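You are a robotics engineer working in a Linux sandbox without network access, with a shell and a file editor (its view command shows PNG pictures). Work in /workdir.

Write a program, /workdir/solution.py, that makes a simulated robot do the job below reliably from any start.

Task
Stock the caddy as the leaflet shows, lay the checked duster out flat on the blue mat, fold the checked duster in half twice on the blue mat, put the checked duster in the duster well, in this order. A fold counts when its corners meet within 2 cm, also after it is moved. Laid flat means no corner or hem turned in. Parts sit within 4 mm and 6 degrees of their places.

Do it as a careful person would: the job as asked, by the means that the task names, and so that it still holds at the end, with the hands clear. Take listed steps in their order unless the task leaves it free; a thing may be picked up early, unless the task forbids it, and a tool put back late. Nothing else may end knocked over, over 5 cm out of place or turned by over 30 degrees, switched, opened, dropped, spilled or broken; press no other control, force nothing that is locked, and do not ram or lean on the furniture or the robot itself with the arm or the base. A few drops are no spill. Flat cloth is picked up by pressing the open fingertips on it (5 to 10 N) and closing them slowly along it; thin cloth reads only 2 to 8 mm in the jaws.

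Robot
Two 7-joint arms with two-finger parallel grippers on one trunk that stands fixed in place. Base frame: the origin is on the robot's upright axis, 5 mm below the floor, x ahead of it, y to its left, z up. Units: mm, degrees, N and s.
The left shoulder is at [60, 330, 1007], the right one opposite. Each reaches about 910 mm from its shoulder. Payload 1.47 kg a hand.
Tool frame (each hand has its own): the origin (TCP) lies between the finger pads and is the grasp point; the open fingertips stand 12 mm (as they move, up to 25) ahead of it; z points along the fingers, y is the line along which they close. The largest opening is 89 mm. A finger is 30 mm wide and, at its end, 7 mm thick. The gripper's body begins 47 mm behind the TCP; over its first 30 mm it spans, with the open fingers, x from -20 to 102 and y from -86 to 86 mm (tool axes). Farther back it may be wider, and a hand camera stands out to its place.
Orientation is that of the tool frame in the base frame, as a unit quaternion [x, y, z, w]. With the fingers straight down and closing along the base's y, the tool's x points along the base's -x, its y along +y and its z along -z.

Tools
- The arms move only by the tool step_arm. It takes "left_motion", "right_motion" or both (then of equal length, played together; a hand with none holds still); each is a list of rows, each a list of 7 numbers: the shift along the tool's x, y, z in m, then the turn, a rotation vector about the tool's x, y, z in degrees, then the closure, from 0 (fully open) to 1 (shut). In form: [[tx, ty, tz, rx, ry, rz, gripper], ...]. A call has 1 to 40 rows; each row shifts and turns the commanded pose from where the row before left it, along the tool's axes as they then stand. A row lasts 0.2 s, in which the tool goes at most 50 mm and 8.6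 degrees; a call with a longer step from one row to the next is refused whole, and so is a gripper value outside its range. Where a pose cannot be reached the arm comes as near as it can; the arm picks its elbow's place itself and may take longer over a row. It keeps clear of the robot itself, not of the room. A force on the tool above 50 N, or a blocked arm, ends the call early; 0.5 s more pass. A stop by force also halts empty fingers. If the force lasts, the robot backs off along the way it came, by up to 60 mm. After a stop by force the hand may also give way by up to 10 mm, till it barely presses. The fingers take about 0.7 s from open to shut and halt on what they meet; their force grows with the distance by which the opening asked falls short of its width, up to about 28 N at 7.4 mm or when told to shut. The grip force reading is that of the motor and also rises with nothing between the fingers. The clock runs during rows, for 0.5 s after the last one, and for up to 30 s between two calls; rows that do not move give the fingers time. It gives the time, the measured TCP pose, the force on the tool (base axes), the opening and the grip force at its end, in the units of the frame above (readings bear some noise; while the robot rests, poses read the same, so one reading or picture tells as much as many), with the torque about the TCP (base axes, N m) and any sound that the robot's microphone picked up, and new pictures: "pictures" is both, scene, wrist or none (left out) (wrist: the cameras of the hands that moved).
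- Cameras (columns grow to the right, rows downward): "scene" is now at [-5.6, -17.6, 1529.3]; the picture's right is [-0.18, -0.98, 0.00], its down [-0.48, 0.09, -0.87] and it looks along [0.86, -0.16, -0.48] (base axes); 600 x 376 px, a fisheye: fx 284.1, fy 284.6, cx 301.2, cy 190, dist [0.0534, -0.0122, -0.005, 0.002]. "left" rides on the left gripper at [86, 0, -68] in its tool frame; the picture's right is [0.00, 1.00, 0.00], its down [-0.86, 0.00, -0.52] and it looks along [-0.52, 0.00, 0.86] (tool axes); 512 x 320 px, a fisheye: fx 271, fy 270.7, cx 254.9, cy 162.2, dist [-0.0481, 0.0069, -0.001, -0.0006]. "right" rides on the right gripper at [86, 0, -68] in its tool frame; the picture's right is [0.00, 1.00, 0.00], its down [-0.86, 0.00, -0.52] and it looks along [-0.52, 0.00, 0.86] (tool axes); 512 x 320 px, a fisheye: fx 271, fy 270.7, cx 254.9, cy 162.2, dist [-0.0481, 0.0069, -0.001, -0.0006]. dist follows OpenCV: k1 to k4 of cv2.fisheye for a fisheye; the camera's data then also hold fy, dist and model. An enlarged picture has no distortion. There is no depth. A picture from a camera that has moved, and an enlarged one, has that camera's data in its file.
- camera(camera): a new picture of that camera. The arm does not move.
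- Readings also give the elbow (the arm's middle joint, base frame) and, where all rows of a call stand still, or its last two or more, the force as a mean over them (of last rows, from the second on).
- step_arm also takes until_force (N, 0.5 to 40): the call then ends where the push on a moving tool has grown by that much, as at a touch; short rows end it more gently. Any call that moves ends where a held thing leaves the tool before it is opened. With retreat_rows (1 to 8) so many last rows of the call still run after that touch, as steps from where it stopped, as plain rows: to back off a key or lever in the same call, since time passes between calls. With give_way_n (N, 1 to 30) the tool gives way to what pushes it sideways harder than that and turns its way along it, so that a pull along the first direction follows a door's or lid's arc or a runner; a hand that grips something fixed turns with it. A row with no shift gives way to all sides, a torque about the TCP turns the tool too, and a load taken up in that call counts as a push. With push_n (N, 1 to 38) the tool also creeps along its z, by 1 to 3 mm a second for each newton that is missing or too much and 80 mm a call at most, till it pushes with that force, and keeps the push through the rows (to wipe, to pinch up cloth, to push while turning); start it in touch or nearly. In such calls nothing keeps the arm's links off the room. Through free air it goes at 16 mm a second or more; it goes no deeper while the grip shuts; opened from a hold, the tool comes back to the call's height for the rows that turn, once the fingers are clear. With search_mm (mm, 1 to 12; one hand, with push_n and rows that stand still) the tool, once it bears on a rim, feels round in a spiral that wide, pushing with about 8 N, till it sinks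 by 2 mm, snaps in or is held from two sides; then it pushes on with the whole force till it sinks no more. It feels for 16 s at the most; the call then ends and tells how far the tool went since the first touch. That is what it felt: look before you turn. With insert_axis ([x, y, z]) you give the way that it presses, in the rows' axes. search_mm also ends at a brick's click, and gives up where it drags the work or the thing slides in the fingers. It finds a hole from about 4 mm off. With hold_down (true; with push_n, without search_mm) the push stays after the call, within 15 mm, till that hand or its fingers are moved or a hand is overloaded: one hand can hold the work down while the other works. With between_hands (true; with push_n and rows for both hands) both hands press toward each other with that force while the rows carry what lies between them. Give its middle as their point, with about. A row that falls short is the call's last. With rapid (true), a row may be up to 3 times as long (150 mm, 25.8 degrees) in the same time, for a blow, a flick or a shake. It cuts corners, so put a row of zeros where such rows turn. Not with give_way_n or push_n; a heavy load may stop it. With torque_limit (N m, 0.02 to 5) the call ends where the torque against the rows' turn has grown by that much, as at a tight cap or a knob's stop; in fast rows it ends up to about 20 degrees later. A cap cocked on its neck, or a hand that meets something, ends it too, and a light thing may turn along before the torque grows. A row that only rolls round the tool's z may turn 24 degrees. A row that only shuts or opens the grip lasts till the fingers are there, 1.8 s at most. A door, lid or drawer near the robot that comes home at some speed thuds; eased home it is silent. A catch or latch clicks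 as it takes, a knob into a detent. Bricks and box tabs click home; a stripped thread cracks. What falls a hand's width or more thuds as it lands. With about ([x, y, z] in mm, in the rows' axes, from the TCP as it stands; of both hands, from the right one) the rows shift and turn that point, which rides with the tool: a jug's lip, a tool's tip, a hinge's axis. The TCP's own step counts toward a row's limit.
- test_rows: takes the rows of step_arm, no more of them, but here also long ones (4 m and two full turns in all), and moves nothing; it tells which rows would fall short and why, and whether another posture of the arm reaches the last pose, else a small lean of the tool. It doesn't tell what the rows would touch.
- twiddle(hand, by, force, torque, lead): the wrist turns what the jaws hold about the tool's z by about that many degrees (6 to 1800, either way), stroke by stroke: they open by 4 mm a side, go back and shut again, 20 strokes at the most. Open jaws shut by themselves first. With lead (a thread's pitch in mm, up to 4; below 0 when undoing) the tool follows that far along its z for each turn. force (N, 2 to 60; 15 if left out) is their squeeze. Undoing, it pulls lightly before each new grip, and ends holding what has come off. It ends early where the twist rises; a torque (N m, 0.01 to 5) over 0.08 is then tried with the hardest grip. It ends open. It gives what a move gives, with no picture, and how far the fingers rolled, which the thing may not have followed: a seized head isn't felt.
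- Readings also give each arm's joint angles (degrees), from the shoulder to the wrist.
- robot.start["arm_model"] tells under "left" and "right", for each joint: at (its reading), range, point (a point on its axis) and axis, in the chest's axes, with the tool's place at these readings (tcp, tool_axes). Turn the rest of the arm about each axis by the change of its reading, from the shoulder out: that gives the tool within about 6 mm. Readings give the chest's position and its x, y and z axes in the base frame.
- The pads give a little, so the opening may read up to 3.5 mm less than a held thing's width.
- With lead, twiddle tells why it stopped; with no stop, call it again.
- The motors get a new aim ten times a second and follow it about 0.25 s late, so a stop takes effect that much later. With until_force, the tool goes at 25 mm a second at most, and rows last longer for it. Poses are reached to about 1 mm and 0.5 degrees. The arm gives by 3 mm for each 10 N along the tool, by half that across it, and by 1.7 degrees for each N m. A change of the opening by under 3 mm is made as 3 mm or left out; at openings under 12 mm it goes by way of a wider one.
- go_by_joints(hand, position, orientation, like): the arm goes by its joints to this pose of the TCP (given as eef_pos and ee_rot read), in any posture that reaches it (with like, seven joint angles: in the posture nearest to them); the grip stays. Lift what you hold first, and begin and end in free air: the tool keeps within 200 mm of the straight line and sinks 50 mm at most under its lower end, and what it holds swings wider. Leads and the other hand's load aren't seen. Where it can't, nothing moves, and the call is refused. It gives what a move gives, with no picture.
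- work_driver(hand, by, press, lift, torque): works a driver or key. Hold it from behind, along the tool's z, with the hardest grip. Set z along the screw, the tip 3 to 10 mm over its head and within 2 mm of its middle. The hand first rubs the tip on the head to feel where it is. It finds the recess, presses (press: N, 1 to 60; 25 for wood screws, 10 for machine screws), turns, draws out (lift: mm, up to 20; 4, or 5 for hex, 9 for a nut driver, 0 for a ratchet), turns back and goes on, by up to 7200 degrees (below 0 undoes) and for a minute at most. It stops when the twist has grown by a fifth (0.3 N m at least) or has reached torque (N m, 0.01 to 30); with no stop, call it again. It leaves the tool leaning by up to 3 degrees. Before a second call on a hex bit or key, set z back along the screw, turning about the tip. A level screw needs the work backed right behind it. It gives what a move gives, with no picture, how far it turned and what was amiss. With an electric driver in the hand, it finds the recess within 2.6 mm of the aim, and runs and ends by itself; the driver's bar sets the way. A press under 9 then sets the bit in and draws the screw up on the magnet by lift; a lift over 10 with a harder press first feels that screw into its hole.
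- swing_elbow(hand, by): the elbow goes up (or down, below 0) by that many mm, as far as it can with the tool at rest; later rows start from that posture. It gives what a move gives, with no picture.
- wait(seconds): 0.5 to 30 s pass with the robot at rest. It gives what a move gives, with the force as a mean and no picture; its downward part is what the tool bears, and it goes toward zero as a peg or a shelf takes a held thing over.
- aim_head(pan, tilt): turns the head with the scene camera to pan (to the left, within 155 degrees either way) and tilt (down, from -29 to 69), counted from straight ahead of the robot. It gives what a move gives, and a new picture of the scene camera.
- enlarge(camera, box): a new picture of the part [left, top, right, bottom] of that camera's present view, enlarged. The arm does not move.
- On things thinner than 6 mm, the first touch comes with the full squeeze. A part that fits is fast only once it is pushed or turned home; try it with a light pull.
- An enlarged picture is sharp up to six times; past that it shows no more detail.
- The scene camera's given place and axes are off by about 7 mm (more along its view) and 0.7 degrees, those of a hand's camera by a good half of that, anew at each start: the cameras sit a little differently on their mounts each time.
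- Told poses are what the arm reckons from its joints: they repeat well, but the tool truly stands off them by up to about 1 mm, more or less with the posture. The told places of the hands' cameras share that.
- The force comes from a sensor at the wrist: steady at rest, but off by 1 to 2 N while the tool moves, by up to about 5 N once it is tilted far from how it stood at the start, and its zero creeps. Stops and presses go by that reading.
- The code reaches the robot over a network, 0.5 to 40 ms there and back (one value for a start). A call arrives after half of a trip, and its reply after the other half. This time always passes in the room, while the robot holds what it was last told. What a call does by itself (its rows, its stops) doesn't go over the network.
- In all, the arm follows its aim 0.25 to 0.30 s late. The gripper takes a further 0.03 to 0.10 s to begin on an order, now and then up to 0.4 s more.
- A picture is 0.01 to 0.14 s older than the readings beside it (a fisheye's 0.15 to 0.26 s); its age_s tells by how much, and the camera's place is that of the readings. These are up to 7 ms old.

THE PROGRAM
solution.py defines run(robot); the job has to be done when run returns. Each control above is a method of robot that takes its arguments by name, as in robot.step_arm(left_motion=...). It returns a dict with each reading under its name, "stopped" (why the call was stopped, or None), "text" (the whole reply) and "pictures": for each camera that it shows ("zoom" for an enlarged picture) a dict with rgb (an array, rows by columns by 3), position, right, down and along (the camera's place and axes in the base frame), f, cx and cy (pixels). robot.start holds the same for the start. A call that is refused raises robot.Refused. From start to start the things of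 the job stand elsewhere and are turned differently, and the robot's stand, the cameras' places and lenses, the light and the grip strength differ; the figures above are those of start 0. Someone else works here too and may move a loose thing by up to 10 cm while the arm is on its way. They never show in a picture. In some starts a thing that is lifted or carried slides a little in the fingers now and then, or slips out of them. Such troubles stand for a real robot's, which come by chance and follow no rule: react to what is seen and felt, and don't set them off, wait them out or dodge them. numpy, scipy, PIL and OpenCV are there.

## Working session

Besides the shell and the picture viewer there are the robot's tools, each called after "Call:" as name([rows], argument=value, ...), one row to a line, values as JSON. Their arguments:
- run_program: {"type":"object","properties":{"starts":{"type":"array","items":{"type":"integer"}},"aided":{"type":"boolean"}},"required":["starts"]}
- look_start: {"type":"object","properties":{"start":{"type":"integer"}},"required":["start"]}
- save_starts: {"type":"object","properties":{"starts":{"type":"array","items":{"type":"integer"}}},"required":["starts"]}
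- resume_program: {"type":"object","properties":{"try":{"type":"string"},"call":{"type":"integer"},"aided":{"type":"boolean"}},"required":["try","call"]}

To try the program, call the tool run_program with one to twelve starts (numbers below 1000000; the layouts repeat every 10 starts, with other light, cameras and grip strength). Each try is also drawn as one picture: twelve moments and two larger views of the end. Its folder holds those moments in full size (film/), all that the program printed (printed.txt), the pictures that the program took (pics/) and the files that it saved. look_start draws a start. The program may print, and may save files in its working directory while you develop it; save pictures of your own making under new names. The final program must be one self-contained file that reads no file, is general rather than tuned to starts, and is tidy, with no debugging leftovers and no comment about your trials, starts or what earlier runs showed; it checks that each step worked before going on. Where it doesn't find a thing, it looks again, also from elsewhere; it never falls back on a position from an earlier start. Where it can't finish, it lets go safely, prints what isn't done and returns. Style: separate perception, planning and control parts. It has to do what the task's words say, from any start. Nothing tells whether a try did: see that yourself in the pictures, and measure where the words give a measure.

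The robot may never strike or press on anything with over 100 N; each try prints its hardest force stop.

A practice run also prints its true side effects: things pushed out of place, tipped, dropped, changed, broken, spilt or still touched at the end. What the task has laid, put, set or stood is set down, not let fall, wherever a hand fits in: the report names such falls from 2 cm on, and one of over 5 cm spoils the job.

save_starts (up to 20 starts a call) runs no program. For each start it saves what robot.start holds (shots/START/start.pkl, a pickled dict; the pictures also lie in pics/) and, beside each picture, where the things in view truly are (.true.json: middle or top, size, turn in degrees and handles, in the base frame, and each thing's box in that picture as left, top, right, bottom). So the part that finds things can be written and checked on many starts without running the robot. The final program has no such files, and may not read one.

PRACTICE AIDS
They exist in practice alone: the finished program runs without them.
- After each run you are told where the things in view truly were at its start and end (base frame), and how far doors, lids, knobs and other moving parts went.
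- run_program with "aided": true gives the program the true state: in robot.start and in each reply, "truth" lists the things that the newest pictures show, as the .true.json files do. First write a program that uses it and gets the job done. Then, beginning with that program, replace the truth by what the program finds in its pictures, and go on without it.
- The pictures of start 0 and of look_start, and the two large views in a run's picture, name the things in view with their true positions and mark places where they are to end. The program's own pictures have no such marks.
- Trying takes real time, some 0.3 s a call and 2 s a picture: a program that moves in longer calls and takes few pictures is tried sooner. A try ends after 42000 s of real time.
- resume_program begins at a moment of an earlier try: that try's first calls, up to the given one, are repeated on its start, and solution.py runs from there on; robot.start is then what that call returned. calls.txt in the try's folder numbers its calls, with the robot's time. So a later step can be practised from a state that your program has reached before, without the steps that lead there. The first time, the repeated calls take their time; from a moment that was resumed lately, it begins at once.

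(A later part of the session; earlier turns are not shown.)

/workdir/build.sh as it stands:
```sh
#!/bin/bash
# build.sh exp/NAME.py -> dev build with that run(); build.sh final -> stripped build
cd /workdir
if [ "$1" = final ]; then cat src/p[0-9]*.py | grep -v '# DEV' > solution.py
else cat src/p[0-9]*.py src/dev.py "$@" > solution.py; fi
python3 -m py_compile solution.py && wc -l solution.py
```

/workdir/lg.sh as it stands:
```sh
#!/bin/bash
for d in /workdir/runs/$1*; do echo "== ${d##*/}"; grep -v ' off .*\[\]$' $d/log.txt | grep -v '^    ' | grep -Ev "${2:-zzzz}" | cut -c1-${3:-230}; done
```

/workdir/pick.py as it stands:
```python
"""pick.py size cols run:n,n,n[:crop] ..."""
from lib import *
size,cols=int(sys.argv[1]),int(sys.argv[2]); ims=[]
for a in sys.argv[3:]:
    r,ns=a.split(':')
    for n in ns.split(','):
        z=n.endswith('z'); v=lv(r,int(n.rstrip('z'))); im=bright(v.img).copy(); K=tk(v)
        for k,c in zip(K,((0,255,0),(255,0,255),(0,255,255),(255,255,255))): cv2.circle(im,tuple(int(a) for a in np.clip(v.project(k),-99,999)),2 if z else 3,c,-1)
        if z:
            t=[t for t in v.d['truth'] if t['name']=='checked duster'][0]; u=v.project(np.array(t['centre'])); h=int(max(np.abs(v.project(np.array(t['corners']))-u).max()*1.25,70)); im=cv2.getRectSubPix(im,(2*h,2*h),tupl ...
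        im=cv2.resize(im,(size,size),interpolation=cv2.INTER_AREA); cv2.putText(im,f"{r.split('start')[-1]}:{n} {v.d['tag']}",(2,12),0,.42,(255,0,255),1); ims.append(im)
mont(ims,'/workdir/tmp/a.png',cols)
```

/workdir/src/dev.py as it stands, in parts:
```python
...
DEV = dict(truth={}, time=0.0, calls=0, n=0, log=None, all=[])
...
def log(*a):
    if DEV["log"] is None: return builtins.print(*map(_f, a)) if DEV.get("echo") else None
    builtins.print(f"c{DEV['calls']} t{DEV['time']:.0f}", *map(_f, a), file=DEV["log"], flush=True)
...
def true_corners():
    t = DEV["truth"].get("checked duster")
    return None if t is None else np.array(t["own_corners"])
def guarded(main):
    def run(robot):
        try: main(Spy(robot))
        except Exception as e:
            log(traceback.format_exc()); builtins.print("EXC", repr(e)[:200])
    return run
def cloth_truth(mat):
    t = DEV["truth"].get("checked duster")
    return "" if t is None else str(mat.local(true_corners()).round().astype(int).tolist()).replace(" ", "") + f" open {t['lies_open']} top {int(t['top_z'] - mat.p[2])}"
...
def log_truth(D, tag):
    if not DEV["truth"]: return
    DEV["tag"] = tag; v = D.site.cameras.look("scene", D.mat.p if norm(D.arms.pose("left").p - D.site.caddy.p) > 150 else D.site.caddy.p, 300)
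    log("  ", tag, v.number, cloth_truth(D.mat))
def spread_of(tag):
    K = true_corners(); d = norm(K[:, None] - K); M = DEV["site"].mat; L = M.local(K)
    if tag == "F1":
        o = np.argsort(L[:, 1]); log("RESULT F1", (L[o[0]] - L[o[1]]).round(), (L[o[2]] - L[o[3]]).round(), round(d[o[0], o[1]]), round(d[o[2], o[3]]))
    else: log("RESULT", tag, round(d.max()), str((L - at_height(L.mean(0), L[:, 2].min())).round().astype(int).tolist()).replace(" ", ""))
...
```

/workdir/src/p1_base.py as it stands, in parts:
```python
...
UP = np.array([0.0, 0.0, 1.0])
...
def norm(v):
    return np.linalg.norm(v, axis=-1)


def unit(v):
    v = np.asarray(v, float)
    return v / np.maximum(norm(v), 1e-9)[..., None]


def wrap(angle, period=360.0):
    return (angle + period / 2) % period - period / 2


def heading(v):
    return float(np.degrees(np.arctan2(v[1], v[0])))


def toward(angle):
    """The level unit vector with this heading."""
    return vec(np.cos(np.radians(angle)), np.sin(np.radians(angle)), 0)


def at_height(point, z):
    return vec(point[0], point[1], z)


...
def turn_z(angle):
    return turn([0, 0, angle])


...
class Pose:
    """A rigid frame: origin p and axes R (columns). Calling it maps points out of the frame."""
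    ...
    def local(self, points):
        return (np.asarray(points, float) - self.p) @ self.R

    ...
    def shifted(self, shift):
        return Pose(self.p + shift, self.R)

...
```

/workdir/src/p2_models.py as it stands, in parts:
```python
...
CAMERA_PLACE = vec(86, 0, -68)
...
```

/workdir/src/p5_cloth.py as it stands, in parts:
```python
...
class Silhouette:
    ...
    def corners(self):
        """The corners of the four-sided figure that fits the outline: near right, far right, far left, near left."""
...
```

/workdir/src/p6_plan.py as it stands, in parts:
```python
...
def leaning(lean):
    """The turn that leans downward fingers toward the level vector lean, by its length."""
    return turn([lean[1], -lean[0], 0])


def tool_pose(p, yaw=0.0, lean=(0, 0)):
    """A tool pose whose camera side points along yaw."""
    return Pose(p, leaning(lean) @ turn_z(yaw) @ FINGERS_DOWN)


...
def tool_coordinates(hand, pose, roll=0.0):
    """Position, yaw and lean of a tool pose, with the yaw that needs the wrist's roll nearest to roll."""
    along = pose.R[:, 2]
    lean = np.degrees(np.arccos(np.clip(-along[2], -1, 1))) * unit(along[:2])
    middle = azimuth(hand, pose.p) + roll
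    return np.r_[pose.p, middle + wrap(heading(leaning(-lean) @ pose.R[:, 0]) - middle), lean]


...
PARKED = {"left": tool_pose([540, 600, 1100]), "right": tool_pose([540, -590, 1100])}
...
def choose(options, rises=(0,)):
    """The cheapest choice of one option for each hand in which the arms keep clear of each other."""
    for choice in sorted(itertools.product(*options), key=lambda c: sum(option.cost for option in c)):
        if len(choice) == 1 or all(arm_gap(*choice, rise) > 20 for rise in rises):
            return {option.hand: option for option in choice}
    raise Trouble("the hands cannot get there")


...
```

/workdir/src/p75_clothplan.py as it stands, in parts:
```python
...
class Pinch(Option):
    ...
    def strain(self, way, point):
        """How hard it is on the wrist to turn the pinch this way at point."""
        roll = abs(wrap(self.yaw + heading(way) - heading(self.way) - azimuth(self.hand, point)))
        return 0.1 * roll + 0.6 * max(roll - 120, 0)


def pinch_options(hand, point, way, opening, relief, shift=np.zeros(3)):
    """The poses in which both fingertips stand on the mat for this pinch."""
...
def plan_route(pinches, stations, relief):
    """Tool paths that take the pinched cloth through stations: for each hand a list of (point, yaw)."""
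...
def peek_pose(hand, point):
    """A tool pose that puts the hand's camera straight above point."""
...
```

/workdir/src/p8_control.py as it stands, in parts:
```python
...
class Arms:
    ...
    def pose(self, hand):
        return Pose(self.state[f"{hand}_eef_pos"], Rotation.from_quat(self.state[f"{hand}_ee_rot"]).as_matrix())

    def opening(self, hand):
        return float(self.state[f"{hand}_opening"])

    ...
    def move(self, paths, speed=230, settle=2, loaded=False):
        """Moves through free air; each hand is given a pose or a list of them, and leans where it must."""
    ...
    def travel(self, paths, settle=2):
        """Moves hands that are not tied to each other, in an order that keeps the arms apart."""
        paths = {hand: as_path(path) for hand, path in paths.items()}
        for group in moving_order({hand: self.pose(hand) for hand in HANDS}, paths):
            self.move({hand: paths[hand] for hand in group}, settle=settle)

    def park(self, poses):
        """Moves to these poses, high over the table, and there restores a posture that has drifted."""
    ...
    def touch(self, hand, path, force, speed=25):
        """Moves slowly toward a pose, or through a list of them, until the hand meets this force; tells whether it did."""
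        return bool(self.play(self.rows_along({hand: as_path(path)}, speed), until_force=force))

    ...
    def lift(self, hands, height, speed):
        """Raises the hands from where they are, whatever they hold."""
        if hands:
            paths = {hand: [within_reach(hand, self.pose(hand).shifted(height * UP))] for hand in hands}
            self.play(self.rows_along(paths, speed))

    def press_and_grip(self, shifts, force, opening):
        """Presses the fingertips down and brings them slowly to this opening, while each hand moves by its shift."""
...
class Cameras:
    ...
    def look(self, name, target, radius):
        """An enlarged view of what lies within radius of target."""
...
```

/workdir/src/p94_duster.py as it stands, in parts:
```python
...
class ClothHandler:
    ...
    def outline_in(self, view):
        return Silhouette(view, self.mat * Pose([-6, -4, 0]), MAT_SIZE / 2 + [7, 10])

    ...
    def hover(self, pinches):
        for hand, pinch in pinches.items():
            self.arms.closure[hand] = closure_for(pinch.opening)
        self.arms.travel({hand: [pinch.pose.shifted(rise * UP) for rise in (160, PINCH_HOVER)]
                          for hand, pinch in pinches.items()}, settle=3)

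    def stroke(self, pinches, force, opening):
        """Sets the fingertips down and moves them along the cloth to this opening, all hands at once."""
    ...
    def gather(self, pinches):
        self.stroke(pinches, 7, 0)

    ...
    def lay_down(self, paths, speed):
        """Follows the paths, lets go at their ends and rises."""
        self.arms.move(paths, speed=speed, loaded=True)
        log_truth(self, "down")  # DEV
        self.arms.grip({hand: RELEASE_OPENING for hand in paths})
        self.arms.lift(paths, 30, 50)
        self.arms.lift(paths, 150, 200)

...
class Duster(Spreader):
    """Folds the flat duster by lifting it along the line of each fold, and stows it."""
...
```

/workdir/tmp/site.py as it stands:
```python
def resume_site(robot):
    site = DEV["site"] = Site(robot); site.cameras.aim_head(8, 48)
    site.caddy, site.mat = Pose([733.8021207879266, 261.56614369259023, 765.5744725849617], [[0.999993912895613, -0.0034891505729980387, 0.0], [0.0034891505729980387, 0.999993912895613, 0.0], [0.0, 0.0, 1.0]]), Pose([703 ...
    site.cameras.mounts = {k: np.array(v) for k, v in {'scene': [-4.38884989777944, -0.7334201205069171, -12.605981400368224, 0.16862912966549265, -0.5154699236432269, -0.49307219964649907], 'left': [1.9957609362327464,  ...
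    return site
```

```bash
cd /workdir && cat > exp/r4.py <<'E'
LAY = ((-185, 160), (-150, 115), (-90, 50), (-35, 22), (0, 4))
def top_view(D, p, r=125):
    D.arms.closure["left"] = 0; D.arms.travel({"left": peek_pose("left", p)}, settle=3); DEV["tag"] = "top"; D.site.cameras.look("left", p, r); log("top", DEV["n"])
def ridge(D, ends, opening, crease, drag):
    line = unit(ends["left"] - ends["right"]); mid = (ends["left"] + ends["right"]) / 2; way = np.cross(line, UP)
    spin = wrap(heading(drag) - heading(way) - 45, 180) + 45
    opts = [pinch_options(h, p, way, opening, D.relief) for h, p in ends.items()]
    for o in opts:
        for p in o: p.cost += p.strain(turn_z(spin) @ way, crease + turn_z(spin) @ (p.point - mid))
    P = choose(opts); start = crease + LAY[0][0] * drag
    steps = [(mid + 175 * UP, 0), *((mid + s * (start - mid) + 175 * UP, s * spin) for s in (.2, .4, .6, .8)), *((crease + s * drag + z * UP, spin) for s, z in LAY)]
    paths = plan_route(P, {h: [(c + turn_z(a) @ (p.point - mid), p.yaw + a) for c, a in steps] for h, p in P.items()}, D.relief)
    log("route", [[tool_coordinates(h, q)[3:].round() for q in paths[h][4::2]] for h in P])
    D.hover(P); D.gather(P); log_truth(D, "pinched")
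    D.arms.move({h: p[:6] for h, p in paths.items()}, speed=100, loaded=True, settle=5); log_truth(D, "down")
    D.lay_down({h: p[6:] for h, p in paths.items()}, 100)
def straddle_stow(D, K):
    arms, caddy = D.arms, D.site.caddy
    sheet = D.look(); c = sheet.corners[3]; tip = at_height(K.mean(0), D.mat.p[2]); depth = ((K - tip) @ c.inward).max() + 22
    top_view(D, sheet.middle)
    P = choose([pinch_options("left", tip + depth * c.inward, np.cross(UP, c.inward), 85, D.relief)]); p = P["left"]
    D.hover(P); D.gather(P); log_truth(D, "pinched")
    drag = caddy.R @ toward(135); yaw = p.yaw + wrap(heading(-drag) - heading(c.inward))
    st = [(p.point + 60 * UP + 20 * c.inward, p.yaw), (p.point + 250 * UP + 100 * c.inward, p.yaw), *((caddy.p + s * drag + z * UP, yaw) for s, z in ((-95, 250), (-95, 185), (-70, 140), (-10, 70), (45, 25), (100 - depth, 4)))]
    paths = plan_route(P, {"left": st}, D.relief)
    arms.move({"left": paths["left"][:4]}, speed=120, loaded=True, settle=5); log_truth(D, "down")
    D.lay_down({"left": paths["left"][4:]}, 80); top_view(D, caddy.p, 140); spread_of("WELL")
def main(robot):
    site = resume_site(robot); D = Duster(site); arms = D.arms
    sheet = D.look(); K = true_corners(); c = [at_height(K[norm(K - q.p).argmin()], D.mat.p[2]) for q in sheet.corners]
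    right, left = (c[0] + c[1]) / 2, (c[2] + c[3]) / 2; line = unit(left - right)
    drag = D.mat.R @ toward(-90); y = np.clip(-100 - D.mat.p[1], -40, 40)
    ridge(D, {"left": left - 2 * line, "right": right + 2 * line}, 34, D.mat([-30, y, 0]), drag)
    sheet = D.look(); K = true_corners(); o = np.argsort(K[:, 0]); log("RESULT F1", (K[o[0]] - K[o[1]]).round(), (K[o[2]] - K[o[3]]).round())
    n, f = at_height(K[o[:2]].mean(0), D.mat.p[2]), at_height(K[o[2:]].mean(0), D.mat.p[2])
    side = np.cross(UP, unit(f - n)); mid = (n + f) / 2
    off = sheet.outline[np.abs((sheet.outline - mid) @ unit(f - n)) < 15] - mid; w = off @ side
    ridge(D, {"left": mid + (w[w > -70].mean() - 8) * side, "right": mid + (w[w < -70].mean() + 8) * side}, 36, D.mat([20, y + 70, 0]), D.ahead)
    D.look(); spread_of("F2"); straddle_stow(D, true_corners())
run = guarded(main)
E
./build.sh tmp/site.py exp/r4.py
```

```text
2335 solution.py
```

Call:
resume_program(try="040_start54", call=200, aided=true)

```text
start 54: the program ran to its end; ended at 553 s after 59 calls; force stops 0; side effects: none; picture: runs/045_start54/film.png
truly, at the start (base frame, mm): chalk carton middle [520.0, 564.0, 801.0], turned 79.0 degrees; chalk carton middle [561.0, 451.0, 801.0], turned -90.0 degrees; chalk carton middle [553.0, 174.0, 801.0], turned 165.0 degrees; chalk carton middle [562.0, 275.0, 801.0], turned -90.0 degrees; board rubber middle [626.0, 75.0, 776.0], turned 177.0 degrees; chalk holder middle [716.0, 105.0, 810.0], turned -90.0 degrees; checked duster middle [763.0, -196.0, 764.0], its own corners [[747.0, -144.0, 748.0], [671.0, -176.0, 763.0], [808.0, -312.0, 748.0], [799.0, -149.0, 753.0]], 29% lying open; blue mat top [705.0, -169.0, 747.0], turned -90.0 degrees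; duster well top [735.0, 260.0, 763.0], turned -90.0 degrees; caddy kit board middle [687.0, 331.0, 765.0], turned -90.0 degrees; blackboard caddy middle [735.0, 331.0, 776.0], turned -90.0 degrees
truly, at the end (base frame, mm): chalk carton middle [758.0, 475.0, 806.0], turned 90.0 degrees; chalk carton middle [653.0, 475.0, 806.0], turned -90.0 degrees; chalk carton middle [810.0, 475.0, 806.0], turned -90.0 degrees; chalk carton middle [705.0, 475.0, 806.0], turned -90.0 degrees; board rubber middle [780.0, 398.0, 781.0], turned -90.0 degrees; chalk holder middle [666.0, 397.0, 817.0], turned -77.0 degrees; checked duster middle [695.0, 301.0, 778.0], its own corners [[625.0, 348.0, 795.0], [644.0, 353.0, 777.0], [641.0, 363.0, 765.0], [622.0, 346.0, 796.0]], 18% lying open; blue mat top [705.0, -169.0, 747.0], turned -90.0 degrees; duster well top [735.0, 261.0, 763.0], turned -90.0 degrees; caddy kit board middle [687.0, 331.0, 765.0], turned -90.0 degrees; blackboard caddy middle [735.0, 332.0, 776.0], turned -90.0 degrees; school t-shirt middle [976.0, 278.0, 783.0], its own corners (two of the hem, then the upper outer ends) [[896.0, 282.0, 749.0], [971.0, 300.0, 749.0], [993.0, 179.0, 748.0], [915.0, 350.0, 750.0]], the middle of its top edge [1068.0, 225.0, 749.0], 17% lying open
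```

```bash
cd /workdir && ./lg.sh 045 zzz 200; python3 pick.py 260 4 045_start54:4,5,6z,7,8,9,12,13,14,15,16
```

```text
== 045_start54
c5 t438 LOOK 1 share 1.05 [294 293 298 289] rag 5 | [[-180,178,3],[-154,-92,3],[121,-83,6],[109,203,-1]] open 0.97 top 6
c5 t438 foot 190.00 115 215.00
c7 t439 LOOK 2 share 1.05 [294 292 298 289] rag 5 | [[-180,178,3],[-154,-92,3],[121,-83,6],[109,203,-1]] open 0.97 top 6
c7 t439 route [[[-17.   0.   0.] [ 0.  6. -2.] [ 0.  5. -4.]] [[-17.  30.   0.] [ 0. 28. 10.] [ 0. 14. 12.]]]
c13 t455 gather 2 [[left [-35.3 188.7] [-86.   0.   0.] 34 2.30] [right [-16.7 -85.4] [-86.   0.   0.] 34 2.30]] [[-0.6 -0.5  6.7] [ 0.1 -0.4  8.1]]
c14 t455    pinched 3 [[-163,182,2],[-136,-94,3],[107,-86,5],[94,202,-1]] open 0.88 top 21
c16 t461    down 4 [[-162,219,34],[110,228,48],[120,241,50],[-166,239,34]] open 0.12 top 183
c18 t465    down 5 [[-175,157,-2],[102,157,-2],[114,167,6],[-176,164,0]] open 0.47 top 28
c23 t472 LOOK 6 share 0.53 [296 143 299 149] rag 5 | [[-174,157,-2],[102,157,-2],[114,167,6],[-176,165,0]] open 0.5 top 11
c23 t472 RESULT F1 [-2.  8.  2.] [-12. -10.  -8.]
c23 t472 route [[[ 90.   2. -12.] [ 90.   2. -12.] [ 90.   2. -12.]] [[-90.  -2.  12.] [-90.  -2.  12.] [-90.  -2.  12.]]]
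c30 t493 gather 6 [[left [-33.6 164. ] [90.  0. -8.] 36 3.30] [right [-33.2  33.7] [-90.  -0.  16.] 36 3.30]] [[ 0.4 -1.   6.7] [0.5 0.2 7.3]]
c31 t493    pinched 7 [[-158,161,-2],[85,156,-2],[95,166,6],[-159,168,0]] open 0.45 top 21
c33 t498    down 8 [[-169,175,29],[-167,168,38],[-145,178,35],[-183,179,34]] open 0.07 top 173
c35 t502    down 9 [[-105,180,-2],[-91,175,1],[-85,187,-2],[-108,182,2]] open 0.25 top 19
c40 t510 LOOK 10 share 0.28 [153 144 157 155] rag 6 | [[-104,181,-2],[-91,176,1],[-85,187,-2],[-108,183,2]] open 0.25 top 19
c40 t510 RESULT F2 24 [[-7,-1,0],[6,-6,3],[12,5,0],[-11,1,4]]
c42 t511 LOOK 11 share 0.28 [153 144 157 155] rag 6 | [[-104,181,-2],[-91,176,1],[-85,187,-2],[-108,183,2]] open 0.25 top 19
c44 t514 top 12
c49 t534 gather 12 [[left [-76.3 159.6] [-47.   0.   0.] 85 7.60]] [[ 0.1 -0.1  7. ]]
c50 t534    pinched 13 [[-101,176,39],[-88,172,29],[-101,182,15],[-97,177,46]] open 0.17 top 46
c52 t541    down 14 [[70,382,225],[85,378,219],[75,384,201],[72,385,232]] open 0.12 top 241
c54 t546    down 15 [[-41,494,50],[-28,491,40],[-42,501,27],[-37,496,57]] open 0.17 top 57
c59 t553 top 16
c59 t553 RESULT WELL 40 [[-8,-4,30],[11,0,12],[8,10,0],[-11,-6,31]]
```

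View /workdir/tmp/a.png

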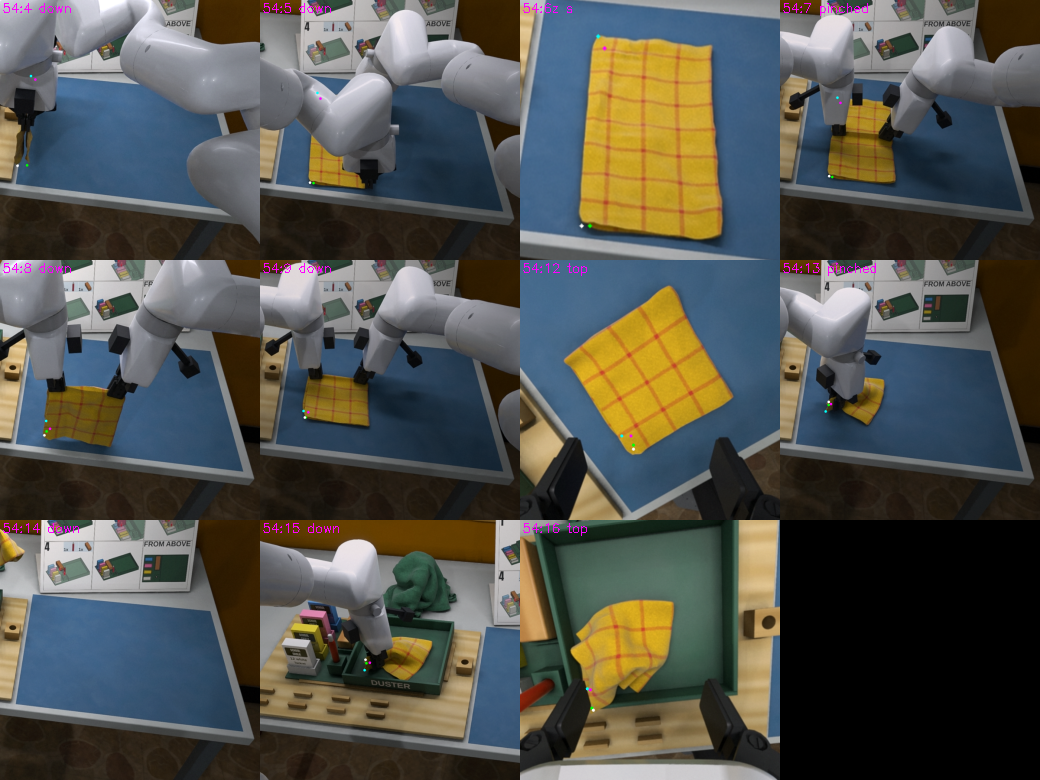

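```bash
cd /workdir
python3 - <<'E'
s=open('exp/r4.py').read()
lib=s[:s.index('def straddle_stow')]
lib+='''def edge_stow(D, inset, opening, along, roll=0, force=7, shift=1):
    arms, caddy = D.arms, D.site.caddy
    sheet = D.look(); K = true_corners(); line = unit(sheet.corners[0].p - sheet.corners[3].p); way = np.cross(UP, line)
    tip = at_height(K.mean(0), D.mat.p[2]); tip += ((K - tip) @ way).min() * way
    point = tip + along * line + (inset + opening / 2 * (1 + shift)) * way
    P = choose([pinch_options("left", point, way, opening, D.relief, shift * opening / 2 * way)]); p = P["left"]
    R = leaning(roll * way); p.pose = Pose(point + R @ (p.pose.p - point), R @ p.pose.R)
    D.hover(P); D.stroke(P, force, 0); log_truth(D, "pinched")
    drag = -caddy.R[:, 0]; yaw = p.yaw + wrap(heading(-drag) - heading(way)); side = (71 - along) * caddy.R[:, 1]
    st = [(p.point + 70 * UP + 15 * way, p.yaw), (p.point + 210 * UP + 100 * way, p.yaw), *((caddy.p + side + s * drag + z * UP, yaw) for s, z in ((-80, 200), (-80, 140), (-60, 110), (-10, 50), (35, 20), (60, 4)))]
    paths = plan_route(P, {"left": st}, D.relief)["left"]
    arms.move({"left": paths[:1]}, speed=100, loaded=True, settle=3); log_truth(D, "down")
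    arms.move({"left": paths[1:3]}, speed=120, loaded=True, settle=5); DEV["tag"] = "down"; D.site.cameras.look("scene", caddy.p + 100 * UP, 200); log(DEV["n"]); spread_of("hang")
    D.lay_down({"left": paths[3:]}, 80); top_view(D, caddy.p, 140); spread_of("WELL")
'''
open('exp/rl.py','w').write(lib)
m=s[s.index('def main'):]
m=m.replace('{"left": left - 2 * line, "right": right + 2 * line}','{"left": left - 2 * line + 4.5 * D.ahead, "right": right + 2 * line + 4.5 * D.ahead}').replace('mid = (n + f) / 2','mid = (n + f) / 2 - 8 * D.ahead').replace('straddle_stow(D, true_corners())','edge_stow(D, 10, 50, 55, shift=0)')
open('exp/r5.py','w').write(m)
E
./build.sh tmp/site.py exp/rl.py exp/r5.py
```

```text
2338 solution.py
```

Call:
resume_program(try="040_start54", call=200, aided=true)

```text
start 54: the program ran to its end; ended at 547 s after 59 calls; force stops 0; side effects: none; picture: runs/046_start54/film.png
truly, at the start (base frame, mm): chalk carton middle [520.0, 564.0, 801.0], turned 79.0 degrees; chalk carton middle [561.0, 451.0, 801.0], turned -90.0 degrees; chalk carton middle [553.0, 174.0, 801.0], turned 165.0 degrees; chalk carton middle [562.0, 275.0, 801.0], turned -90.0 degrees; board rubber middle [626.0, 75.0, 776.0], turned 177.0 degrees; chalk holder middle [716.0, 105.0, 810.0], turned -90.0 degrees; checked duster middle [763.0, -196.0, 764.0], its own corners [[747.0, -144.0, 748.0], [671.0, -176.0, 763.0], [808.0, -312.0, 748.0], [799.0, -149.0, 753.0]], 29% lying open; blue mat top [705.0, -169.0, 747.0], turned -90.0 degrees; duster well top [735.0, 260.0, 763.0], turned -90.0 degrees; caddy kit board middle [687.0, 331.0, 765.0], turned -90.0 degrees; blackboard caddy middle [735.0, 331.0, 776.0], turned -90.0 degrees
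truly, at the end (base frame, mm): chalk carton middle [758.0, 475.0, 806.0], turned 90.0 degrees; chalk carton middle [653.0, 475.0, 806.0], turned -90.0 degrees; chalk carton middle [810.0, 475.0, 806.0], turned -90.0 degrees; chalk carton middle [705.0, 475.0, 806.0], turned -90.0 degrees; board rubber middle [780.0, 398.0, 781.0], turned -90.0 degrees; chalk holder middle [666.0, 397.0, 817.0], turned -77.0 degrees; checked duster middle [735.0, 282.0, 773.0], its own corners [[652.0, 296.0, 764.0], [679.0, 289.0, 766.0], [722.0, 228.0, 764.0], [670.0, 361.0, 765.0]], 26% lying open; blue mat top [705.0, -169.0, 747.0], turned -90.0 degrees; duster well top [735.0, 261.0, 763.0], turned -90.0 degrees; caddy kit board middle [687.0, 331.0, 765.0], turned -90.0 degrees; blackboard caddy middle [735.0, 332.0, 776.0], turned -90.0 degrees; school t-shirt middle [976.0, 278.0, 783.0], its own corners (two of the hem, then the upper outer ends) [[896.0, 282.0, 749.0], [971.0, 300.0, 749.0], [993.0, 179.0, 748.0], [915.0, 350.0, 750.0]], the middle of its top edge [1068.0, 225.0, 749.0], 17% lying open
```

```bash
cd /workdir && ./lg.sh 046 'LOOK|route|foot' 200
```

```text
== 046_start54
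c13 t454 gather 2 [[left [-30.8 188.7] [-86.   0.   0.] 34 2.00] [right [-12.2 -85.4] [-86.   0.   0.] 34 1.70]] [[-0.9 -0.7  7. ] [ 0.2 -0.3  7.2]]
c14 t454    pinched 3 [[-161,185,2],[-138,-89,3],[109,-86,5],[98,202,-1]] open 0.88 top 17
c16 t461    down 4 [[-169,225,29],[99,205,31],[119,233,40],[-169,229,25]] open 0.13 top 166
c18 t465    down 5 [[-180,146,-2],[97,153,-2],[113,161,6],[-175,166,-2]] open 0.47 top 15
c23 t473 RESULT F1 [ -4. -19.   0.] [-17.  -9.  -8.]
c30 t495 gather 6 [[left [-43.9 164. ] [ 91.   0. -16.] 36 2.30] [right [-43.   32.1] [-89.  -0.   4.] 36 5.00]] [[-1.3  0.3  6.6] [-1.4 -0.5  8.4]]
c31 t495    pinched 7 [[-162,149,-2],[87,151,-2],[98,163,7],[-156,167,-2]] open 0.44 top 25
c33 t500    down 8 [[-178,114,21],[-179,105,7],[-150,167,20],[-176,171,47]] open 0.08 top 181
c35 t503    down 9 [[-126,117,1],[-113,97,-2],[-108,173,-2],[-95,175,0]] open 0.26 top 26
c40 t511 RESULT F2 80 [[-16,-24,3],[-3,-43,0],[3,32,0],[16,35,2]]
c47 t526 gather 11 [[left [-99.7  81.1] [-105.    0.    0.] 50 4.00]] [[-1.7  0.6  7.9]]
c48 t526    pinched 12 [[-107,105,3],[-96,94,5],[-113,168,-2],[-106,169,2]] open 0.24 top 31
c50 t528    down 13 [[-92,102,66],[-82,90,67],[-115,178,-2],[-110,140,45]] open 0.24 top 89
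c52 t535 14
c52 t535 RESULT hang 209 [[26,10,178],[35,-1,183],[-49,-57,0],[-12,48,169]]
c54 t539    down 15 [[-43,459,16],[-28,458,15],[20,396,14],[-33,529,15]] open 0.25 top 49
c59 t547 top 16
c59 t547 RESULT WELL 143 [[-29,3,0],[-2,-4,2],[41,-66,0],[-10,68,1]]
```

```bash
cd /workdir && python3 pick.py 260 4 046_start54:3,6z,7z,8z,9z,10z,13z,16
```

```text
(no output)
```

View /workdir/tmp/a.png

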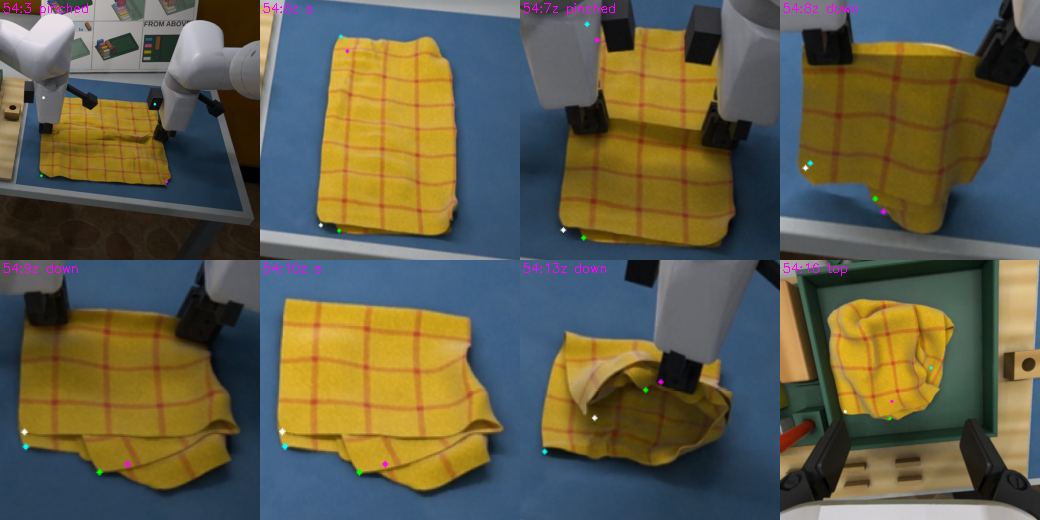

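```bash
cd /workdir && for r in 041 042 043; do ./lg.sh $r 'foot|pinched' 150 | sed 's/share.*|//' | tail -n +3; done; grep -h 'RESULT' runs/040*/log.txt | cut -c1-110; grep -B1 -A12 'def main' exp/e9.py | head -30
```

```text
c7 t472 LOOK 2  [[-110,196,0],[-103,-77,4],[-103,-88,-2],[-104,203,-2]] open 0.49 top 8
c12 t486 gather 2 [[right [-35.   59.4] [1. 0. 0.] 36 4.30]] [[-0.6 -1.5  8.1]]
c15 t487    down 4 [[-114,150,0],[-106,-31,4],[-108,-41,-2],[-109,156,-2]] open 0.35 top 75
c17 t489    down 5 [[-112,86,-1],[-109,30,5],[-112,22,-2],[-107,93,-2]] open 0.19 top 124
c19 t491    down 6 [[-109,79,34],[-94,48,36],[-98,64,26],[-90,70,20]] open 0.08 top 173
c21 t492    down 7 [[-111,48,0],[-96,25,3],[-100,46,-2],[-89,55,-2]] open 0.1 top 134
c23 t494    down 8 [[-114,52,-2],[-94,22,-2],[-100,44,-2],[-87,56,-2]] open 0.16 top 93
c25 t496    down 9 [[-113,53,-2],[-93,21,-2],[-100,44,-2],[-86,56,-2]] open 0.22 top 53
c27 t497    down 10 [[-110,34,0],[-97,6,-2],[-110,26,-1],[-92,43,-2]] open 0.24 top 28
c29 t499    down 11 [[-108,16,3],[-99,-6,-2],[-113,11,-1],[-92,24,-2]] open 0.24 top 19
c34 t505 LOOK 12  [[-108,16,2],[-100,-5,-2],[-114,12,-1],[-93,25,-2]] open 0.24 top 15
c34 t505 RESULT F2 31 [[-4,4,4],[4,-17,0],[-10,0,1],[11,13,0]]
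c7 t472 LOOK 2  [[-110,196,0],[-103,-77,4],[-103,-88,-2],[-104,203,-2]] open 0.49 top 8
c7 t472 Traceback (most recent call last):
  File "solution.py", line 2267, in run
  File "solution.py", line 2300, in main
  File "solution.py", line 1212, in choose
<run_path>.Trouble: the hands cannot get there

c7 t472 LOOK 2  [[-110,196,0],[-103,-77,4],[-103,-88,-2],[-104,203,-2]] open 0.49 top 8
c12 t486 gather 2 [[left [-100.    58.5] [1. 0. 0.] 36 4.00]] [[-0.7  0.7  7.3]]
c15 t488    down 4 [[-147,76,5],[-157,34,15],[-167,34,-1],[-145,82,-2]] open 0.26 top 125
c17 t490    down 5 [[-140,57,48],[-145,25,56],[-168,35,48],[-126,55,33]] open 0.14 top 175
c20 t493    down 6 [[-133,22,0],[-115,-16,-2],[-147,8,1],[-115,41,1]] open 0.19 top 58
c27 t504 LOOK 7  [[-151,-32,1],[-124,-63,-2],[-156,-38,0],[-119,-12,1]] open 0.23 top 32
c27 t504 RESULT F2 51 [[-13,4,3],[13,-27,0],[-19,-2,2],[19,24,3]]
c268 t549 RESULT F1 [  5.  -0. -12.] [-1. -1.  4.] 13 4
c288 t589 RESULT F2 41 [[4,-6,3],[2,15,0],[11,-19,4],[-17,11,0]]
c306 t624 RESULT WELL 127 [[27,-1,21],[67,30,0],[-41,-28,2],[-53,-1,31]]
c332 t672 RESULT F1 [-7. -8.  1.] [-3. -4.  1.] 11 5
c351 t725 RESULT F1 [-47.  -7.  -3.] [-13.  -1.   1.] 48 13
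c371 t764 RESULT F2 210 [[35,-15,0],[-12,-11,3],[-96,75,0],[74,-48,21]]
c216 t469 RESULT F1 [ -0. -11.  -6.] [-6. -7.  2.] 13 9
c236 t505 RESULT F2 43 [[-4,-19,2],[18,18,0],[-2,1,0],[-13,1,0]]
c254 t541 RESULT WELL 31 [[5,-19,0],[1,11,0],[2,0,2],[-8,8,6]]
c292 t589 RESULT F1 [19. -4. -8.] [ 13. -21.   0.] 21 25
c313 t628 RESULT F2 38 [[1,-18,0],[16,-12,0],[-6,16,8],[-11,15,0]]
c331 t662 RESULT WELL 104 [[29,-18,0],[53,8,0],[-36,21,6],[-47,-11,21]]
c242 t500 RESULT F1 [ 12. -16.  -7.] [ 5. -2. -5.] 21 7
c262 t540 RESULT F2 38 [[-5,-21,0],[19,-7,0],[-6,12,0],[-8,17,0]]
c280 t576 RESULT WELL 37 [[-2,-20,0],[18,-8,0],[-8,11,0],[-8,16,0]]
    D.lay_down(paths, 90)
def main(robot):
    site = quick_site(robot, (5.6, .4, 2.3, -.7, -.4, 0)); D = Duster(site)
    fold(D, {"left": (0, 3), "right": (1, 2)}, V["d1"], 5, V["sq"])
    fold(D, {"left": (2, 3), "right": (1, 0)}, V["d2"], 9, True)
    D.look()
run = guarded(main)
```

```bash
cd /workdir && cat > exp/r6.py <<'E'
def main(robot):
    site = resume_site(robot); D = Duster(site); edge_stow(D, 22, 50, 60, shift=0, force=9)
run = guarded(main)
E
./build.sh tmp/site.py exp/rl.py exp/r6.py
```

```text
2328 solution.py
```

Call:
resume_program(try="045_start54", call=240, aided=true)

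```text
start 54: the program ran to its end; ended at 549 s after 24 calls; force stops 0; side effects: none; picture: runs/047_start54/film.png
truly, at the start (base frame, mm): chalk carton middle [520.0, 564.0, 801.0], turned 79.0 degrees; chalk carton middle [561.0, 451.0, 801.0], turned -90.0 degrees; chalk carton middle [553.0, 174.0, 801.0], turned 165.0 degrees; chalk carton middle [562.0, 275.0, 801.0], turned -90.0 degrees; board rubber middle [626.0, 75.0, 776.0], turned 177.0 degrees; chalk holder middle [716.0, 105.0, 810.0], turned -90.0 degrees; checked duster middle [763.0, -196.0, 764.0], its own corners [[747.0, -144.0, 748.0], [671.0, -176.0, 763.0], [808.0, -312.0, 748.0], [799.0, -149.0, 753.0]], 29% lying open; blue mat top [705.0, -169.0, 747.0], turned -90.0 degrees; duster well top [735.0, 260.0, 763.0], turned -90.0 degrees; caddy kit board middle [687.0, 331.0, 765.0], turned -90.0 degrees; blackboard caddy middle [735.0, 331.0, 776.0], turned -90.0 degrees
truly, at the end (base frame, mm): chalk carton middle [758.0, 475.0, 806.0], turned 90.0 degrees; chalk carton middle [653.0, 475.0, 806.0], turned -90.0 degrees; chalk carton middle [810.0, 475.0, 806.0], turned -90.0 degrees; chalk carton middle [705.0, 475.0, 806.0], turned -90.0 degrees; board rubber middle [780.0, 398.0, 781.0], turned -90.0 degrees; chalk holder middle [666.0, 397.0, 817.0], turned -77.0 degrees; checked duster middle [710.0, 262.0, 777.0], its own corners [[656.0, 324.0, 766.0], [782.0, 263.0, 766.0], [771.0, 262.0, 764.0], [632.0, 307.0, 786.0]], 26% lying open; blue mat top [705.0, -169.0, 747.0], turned -90.0 degrees; duster well top [735.0, 261.0, 763.0], turned -90.0 degrees; caddy kit board middle [687.0, 331.0, 765.0], turned -90.0 degrees; blackboard caddy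 middle [735.0, 332.0, 776.0], turned -90.0 degrees; school t-shirt middle [976.0, 278.0, 783.0], its own corners (two of the hem, then the upper outer ends) [[896.0, 282.0, 749.0], [971.0, 300.0, 749.0], [993.0, 179.0, 748.0], [915.0, 350.0, 750.0]], the middle of its top edge [1068.0, 225.0, 749.0], 17% lying open
```

```bash
cd /workdir && ./lg.sh 047 'route|foot' 200; tail -3 runs/045_start54/calls.txt | cut -c1-100
```

```text
== 047_start54
c5 t512 LOOK 1 share 0.28 [153 144 157 155] rag 6 | [[-104,181,-2],[-91,176,1],[-85,187,-2],[-108,183,2]] open 0.25 top 19
c7 t513 LOOK 2 share 0.28 [153 144 158 155] rag 6 | [[-104,181,-2],[-91,176,1],[-85,187,-2],[-108,183,2]] open 0.25 top 19
c12 t528 gather 2 [[left [-61.5 121.4] [-90.   0.   0.] 50 13.20]] [[-1.6 -0.7  9.1]]
c13 t528    pinched 3 [[-93,178,-2],[-80,173,2],[-77,183,-2],[-98,177,-1]] open 0.21 top 29
c15 t530    down 4 [[-56,168,28],[-90,174,3],[-78,183,-2],[-71,173,39]] open 0.2 top 86
c17 t536 5
c17 t536 RESULT hang 171 [[5,26,154],[9,-35,3],[1,-19,0],[-15,27,161]]
c19 t541    down 6 [[16,485,14],[113,424,16],[102,438,14],[-39,475,14]] open 0.27 top 65
c24 t549 top 7
c24 t549 RESULT WELL 158 [[-54,35,2],[72,-26,2],[61,-27,0],[-78,18,22]]
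257 550.4 s step_arm
258 553.2 s step_arm
259 553.2 s enlarge
```

```bash
cd /workdir && cat >> exp/rl.py <<'E'
def side_view(D, p):
    D.arms.closure["right"] = 0; R = tool_pose(p, 60, 55 * toward(60)).R
    D.arms.travel({"right": Pose(p + 130 * UP - 170 * toward(80) - R @ CAMERA_PLACE, R)}, settle=3)
def snap(D, p, r=70):
    DEV["tag"] = "side"; D.site.cameras.look("right", p, r); log("   side", DEV["n"], cloth_truth(D.mat))
def crease_stow(D, depth, over, along, roll=0, force=7, endroll=0):
    arms, caddy = D.arms, D.site.caddy
    sheet = D.look(); K = true_corners(); way = -D.ahead; opening = depth + over
    top_view(D, D.mat([30, 110, 0]), 100); S = D.outline_in(D.site.cameras.look("left", D.mat([30, 110, 0]), 100))
    L = D.mat.local(S.outline); y = D.mat.local(K.mean(0))[1] - along; edge = D.mat([L[np.abs(L[:, 1] - y) < 15, 0].max(), y, 0]); log("edge", D.mat.local(edge))
    point = edge + depth * way
    P = choose([pinch_options("left", point, way, opening, D.relief, opening / 2 * way)]); p = P["left"]
    R = leaning(roll * way); p.pose = Pose(point + R @ (p.pose.p - point), R @ p.pose.R)
    D.hover(P); side_view(D, edge); snap(D, edge)
    arms.move({"left": [p.pose.shifted(r * UP - p.shift) for r in (35, 14)]}, speed=90); arms.touch("left", arms.pose("left").shifted(-25 * UP), 3, speed=12); snap(D, edge)
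    arms.press_and_grip({"left": p.shift}, force, 0); snap(D, edge); arms.lift(P, 30, 60); snap(D, edge); log("opening", arms.opening("left"))
    arms.park({"right": PARKED["right"]})
    drag = caddy.R[:, 0]; yaw = p.yaw; side = (71 - along) * caddy.R[:, 1]
    st = [(p.point + 90 * UP + 25 * way, p.yaw), (p.point + 200 * UP + 110 * way, p.yaw), *((caddy.p + side + s * drag + z * UP, yaw) for s, z in ((-85, 200), (-85, 140), (-65, 110), (-10, 50), (35, 20), (70, 4)))]
    paths = plan_route(P, {"left": st}, D.relief)["left"]
    arms.move({"left": paths[:3]}, speed=120, loaded=True, settle=5); DEV["tag"] = "down"; D.site.cameras.look("scene", caddy.p + 100 * UP, 200); log(DEV["n"]); spread_of("hang")
    D.lay_down({"left": paths[3:]}, 80); top_view(D, caddy.p, 140); spread_of("WELL")
E
cat > exp/r6.py <<'E'
def main(robot):
    site = resume_site(robot); D = Duster(site); crease_stow(D, 28, 8, 65, roll=6, force=5)
run = guarded(main)
E
./build.sh tmp/site.py exp/rl.py exp/r6.py
```

```text
2350 solution.py
```

Call:
resume_program(try="045_start54", call=240, aided=true)

```text
start 54: the program ran to its end; ended at 557 s after 30 calls; force stops 0; side effects: none; picture: runs/048_start54/film.png
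truly, at the start (base frame, mm): chalk carton middle [520.0, 564.0, 801.0], turned 79.0 degrees; chalk carton middle [561.0, 451.0, 801.0], turned -90.0 degrees; chalk carton middle [553.0, 174.0, 801.0], turned 165.0 degrees; chalk carton middle [562.0, 275.0, 801.0], turned -90.0 degrees; board rubber middle [626.0, 75.0, 776.0], turned 177.0 degrees; chalk holder middle [716.0, 105.0, 810.0], turned -90.0 degrees; checked duster middle [763.0, -196.0, 764.0], its own corners [[747.0, -144.0, 748.0], [671.0, -176.0, 763.0], [808.0, -312.0, 748.0], [799.0, -149.0, 753.0]], 29% lying open; blue mat top [705.0, -169.0, 747.0], turned -90.0 degrees; duster well top [735.0, 260.0, 763.0], turned -90.0 degrees; caddy kit board middle [687.0, 331.0, 765.0], turned -90.0 degrees; blackboard caddy middle [735.0, 331.0, 776.0], turned -90.0 degrees
truly, at the end (base frame, mm): chalk carton middle [758.0, 475.0, 806.0], turned 90.0 degrees; chalk carton middle [653.0, 475.0, 806.0], turned -90.0 degrees; chalk carton middle [810.0, 475.0, 806.0], turned -90.0 degrees; chalk carton middle [705.0, 475.0, 806.0], turned -90.0 degrees; board rubber middle [780.0, 398.0, 781.0], turned -90.0 degrees; chalk holder middle [666.0, 397.0, 817.0], turned -77.0 degrees; checked duster middle [748.0, 276.0, 774.0], its own corners [[689.0, 332.0, 764.0], [692.0, 322.0, 769.0], [703.0, 281.0, 764.0], [680.0, 309.0, 794.0]], 21% lying open; blue mat top [705.0, -169.0, 747.0], turned -90.0 degrees; duster well top [735.0, 261.0, 763.0], turned -90.0 degrees; caddy kit board middle [687.0, 331.0, 765.0], turned -90.0 degrees; blackboard caddy middle [735.0, 332.0, 776.0], turned -90.0 degrees; school t-shirt middle [976.0, 278.0, 783.0], its own corners (two of the hem, then the upper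 outer ends) [[896.0, 282.0, 749.0], [971.0, 300.0, 749.0], [993.0, 179.0, 748.0], [915.0, 350.0, 750.0]], the middle of its top edge [1068.0, 225.0, 749.0], 17% lying open
```

```bash
cd /workdir && ./lg.sh 048 'route|foot|LOOK' 200;  python3 pick.py 260 3 048_start54:5,6,7,8,9z,11
```

```text
== 048_start54
c9 t517 top 3
c10 t517 edge [ 34.  116.7   0. ]
c13 t525    side 5 [[-104,181,-2],[-91,176,1],[-85,187,-2],[-108,183,2]] open 0.25 top 19
c16 t529    side 6 [[-104,181,-2],[-91,176,1],[-85,187,-2],[-108,183,2]] open 0.25 top 20
c18 t533    side 7 [[-104,177,-2],[-91,172,1],[-85,184,-2],[-105,177,3]] open 0.23 top 27
c20 t534    side 8 [[-108,176,-1],[-95,171,1],[-89,184,-2],[-103,175,5]] open 0.22 top 41
c20 t534 opening 4.00
c23 t545 9
c23 t545 RESULT hang 37 [[-1,4,0],[2,1,7],[16,-10,1],[-18,4,3]]
c25 t549    down 10 [[-12,498,17],[-9,490,21],[1,449,14],[-20,474,46]] open 0.2 top 53
c30 t557 top 11
c30 t557 RESULT WELL 53 [[-2,21,0],[1,11,5],[12,-30,0],[-11,-2,30]]
```

View /workdir/tmp/a.png

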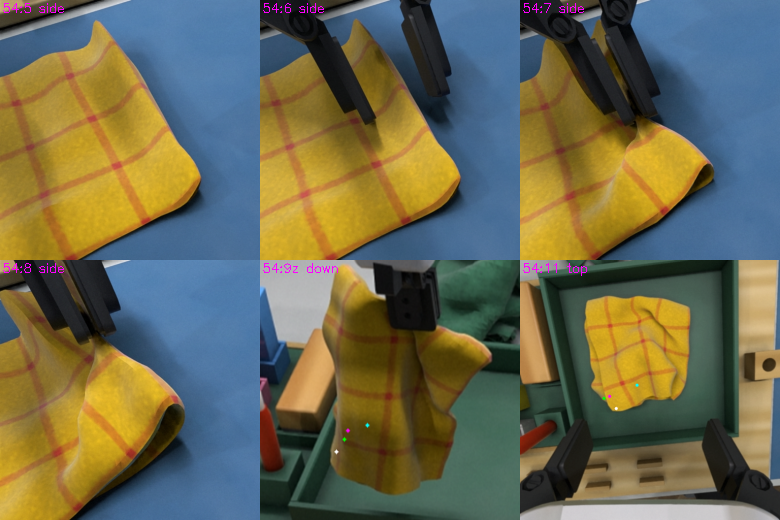

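```bash
cd /workdir && python3 - <<'E'
s=open('exp/rl.py').read()
a=s.index('    D.hover(P); side_view'); 
s=s[:a]+'''    D.hover(P); D.stroke(P, force, 0)
    c = D.mat.local(p.point) - [70, 0, 0]; w = D.mat.local(caddy.p)
    st = [(D.mat(c + 70 * toward(a) + [a * .45, a * .3, 22]), p.yaw + a) for a in (0, 20, 40, 60, 75)]
    st += [(caddy([0, y, z]), p.yaw + 90) for y, z in ((-185, 45), (-110, 55), (-40, 45), (40, 25), (70, 5))]
    paths = plan_route(P, {"left": st}, D.relief)["left"]
    for part in (paths[:5], paths[5:7], paths[7:8], paths[8:9]):
        arms.move({"left": part}, speed=80, loaded=True, settle=3); DEV["tag"] = "down"; D.site.cameras.look("scene", arms.pose("left").p, 200); spread_of(f"way{DEV['n']}")
    D.lay_down({"left": paths[9:]}, 80); top_view(D, caddy.p, 140); spread_of("WELL")
'''
s=s.replace('''P = choose([pinch_options("left", point, way, opening, D.relief, opening / 2 * way)])''','''P = choose([[q for q in pinch_options("left", point, way, opening, D.relief, opening / 2 * way) if q.yaw < 0]])''')
open('exp/rl.py','w').write(s)
E
./build.sh tmp/site.py exp/rl.py exp/r6.py
```

```text
2349 solution.py
```

Call:
resume_program(try="045_start54", call=240, aided=true)

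```text
start 54: the program ran to its end; ended at 550 s after 30 calls; force stops 0; side effects: none; picture: runs/049_start54/film.png
truly, at the start (base frame, mm): chalk carton middle [520.0, 564.0, 801.0], turned 79.0 degrees; chalk carton middle [561.0, 451.0, 801.0], turned -90.0 degrees; chalk carton middle [553.0, 174.0, 801.0], turned 165.0 degrees; chalk carton middle [562.0, 275.0, 801.0], turned -90.0 degrees; board rubber middle [626.0, 75.0, 776.0], turned 177.0 degrees; chalk holder middle [716.0, 105.0, 810.0], turned -90.0 degrees; checked duster middle [763.0, -196.0, 764.0], its own corners [[747.0, -144.0, 748.0], [671.0, -176.0, 763.0], [808.0, -312.0, 748.0], [799.0, -149.0, 753.0]], 29% lying open; blue mat top [705.0, -169.0, 747.0], turned -90.0 degrees; duster well top [735.0, 260.0, 763.0], turned -90.0 degrees; caddy kit board middle [687.0, 331.0, 765.0], turned -90.0 degrees; blackboard caddy middle [735.0, 331.0, 776.0], turned -90.0 degrees
truly, at the end (base frame, mm): chalk carton middle [758.0, 476.0, 806.0], turned 90.0 degrees; chalk carton middle [653.0, 475.0, 806.0], turned -90.0 degrees; chalk carton middle [810.0, 475.0, 806.0], turned -90.0 degrees; chalk carton middle [705.0, 475.0, 806.0], turned -90.0 degrees; board rubber middle [780.0, 398.0, 781.0], turned -90.0 degrees; chalk holder middle [666.0, 397.0, 817.0], turned -77.0 degrees; checked duster middle [723.0, 276.0, 767.0], its own corners [[646.0, 221.0, 766.0], [653.0, 231.0, 768.0], [642.0, 230.0, 764.0], [651.0, 229.0, 772.0]], 25% lying open; blue mat top [705.0, -169.0, 747.0], turned -90.0 degrees; duster well top [735.0, 261.0, 763.0], turned -90.0 degrees; caddy kit board middle [687.0, 331.0, 765.0], turned -90.0 degrees; blackboard caddy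 middle [735.0, 332.0, 776.0], turned -90.0 degrees; school t-shirt middle [976.0, 278.0, 783.0], its own corners (two of the hem, then the upper outer ends) [[896.0, 282.0, 749.0], [971.0, 300.0, 749.0], [993.0, 179.0, 748.0], [915.0, 350.0, 750.0]], the middle of its top edge [1068.0, 225.0, 749.0], 17% lying open
```

```bash
cd /workdir && ./lg.sh 049 'route|foot|LOOK' 200;  python3 pick.py 220 5 049_start54:5z,6z,7z,8z,10
```

```text
== 049_start54
c9 t517 top 3
c10 t517 edge [ 34.  116.7   0. ]
c15 t529 gather 4 [[left [  6.  116.7] [-88.  -5. -32.] 36 3.60]] [[0.1 0.1 4.3]]
c17 t534 RESULT way5 21 [[-5,-8,1],[7,1,3],[0,12,0],[-1,-5,7]]
c19 t537 RESULT way6 14 [[-2,-6,0],[5,3,8],[-6,5,7],[4,-2,9]]
c21 t539 RESULT way7 19 [[-1,-7,5],[3,2,9],[-6,6,0],[3,-1,16]]
c23 t542 RESULT way8 12 [[-2,-7,3],[5,3,4],[-6,2,0],[3,2,8]]
c25 t544    down 9 [[-56,388,16],[-49,397,18],[-60,396,14],[-51,396,22]] open 0.23 top 47
c30 t550 top 10
c30 t550 RESULT WELL 12 [[-2,-7,2],[5,3,4],[-6,2,0],[3,1,8]]
```

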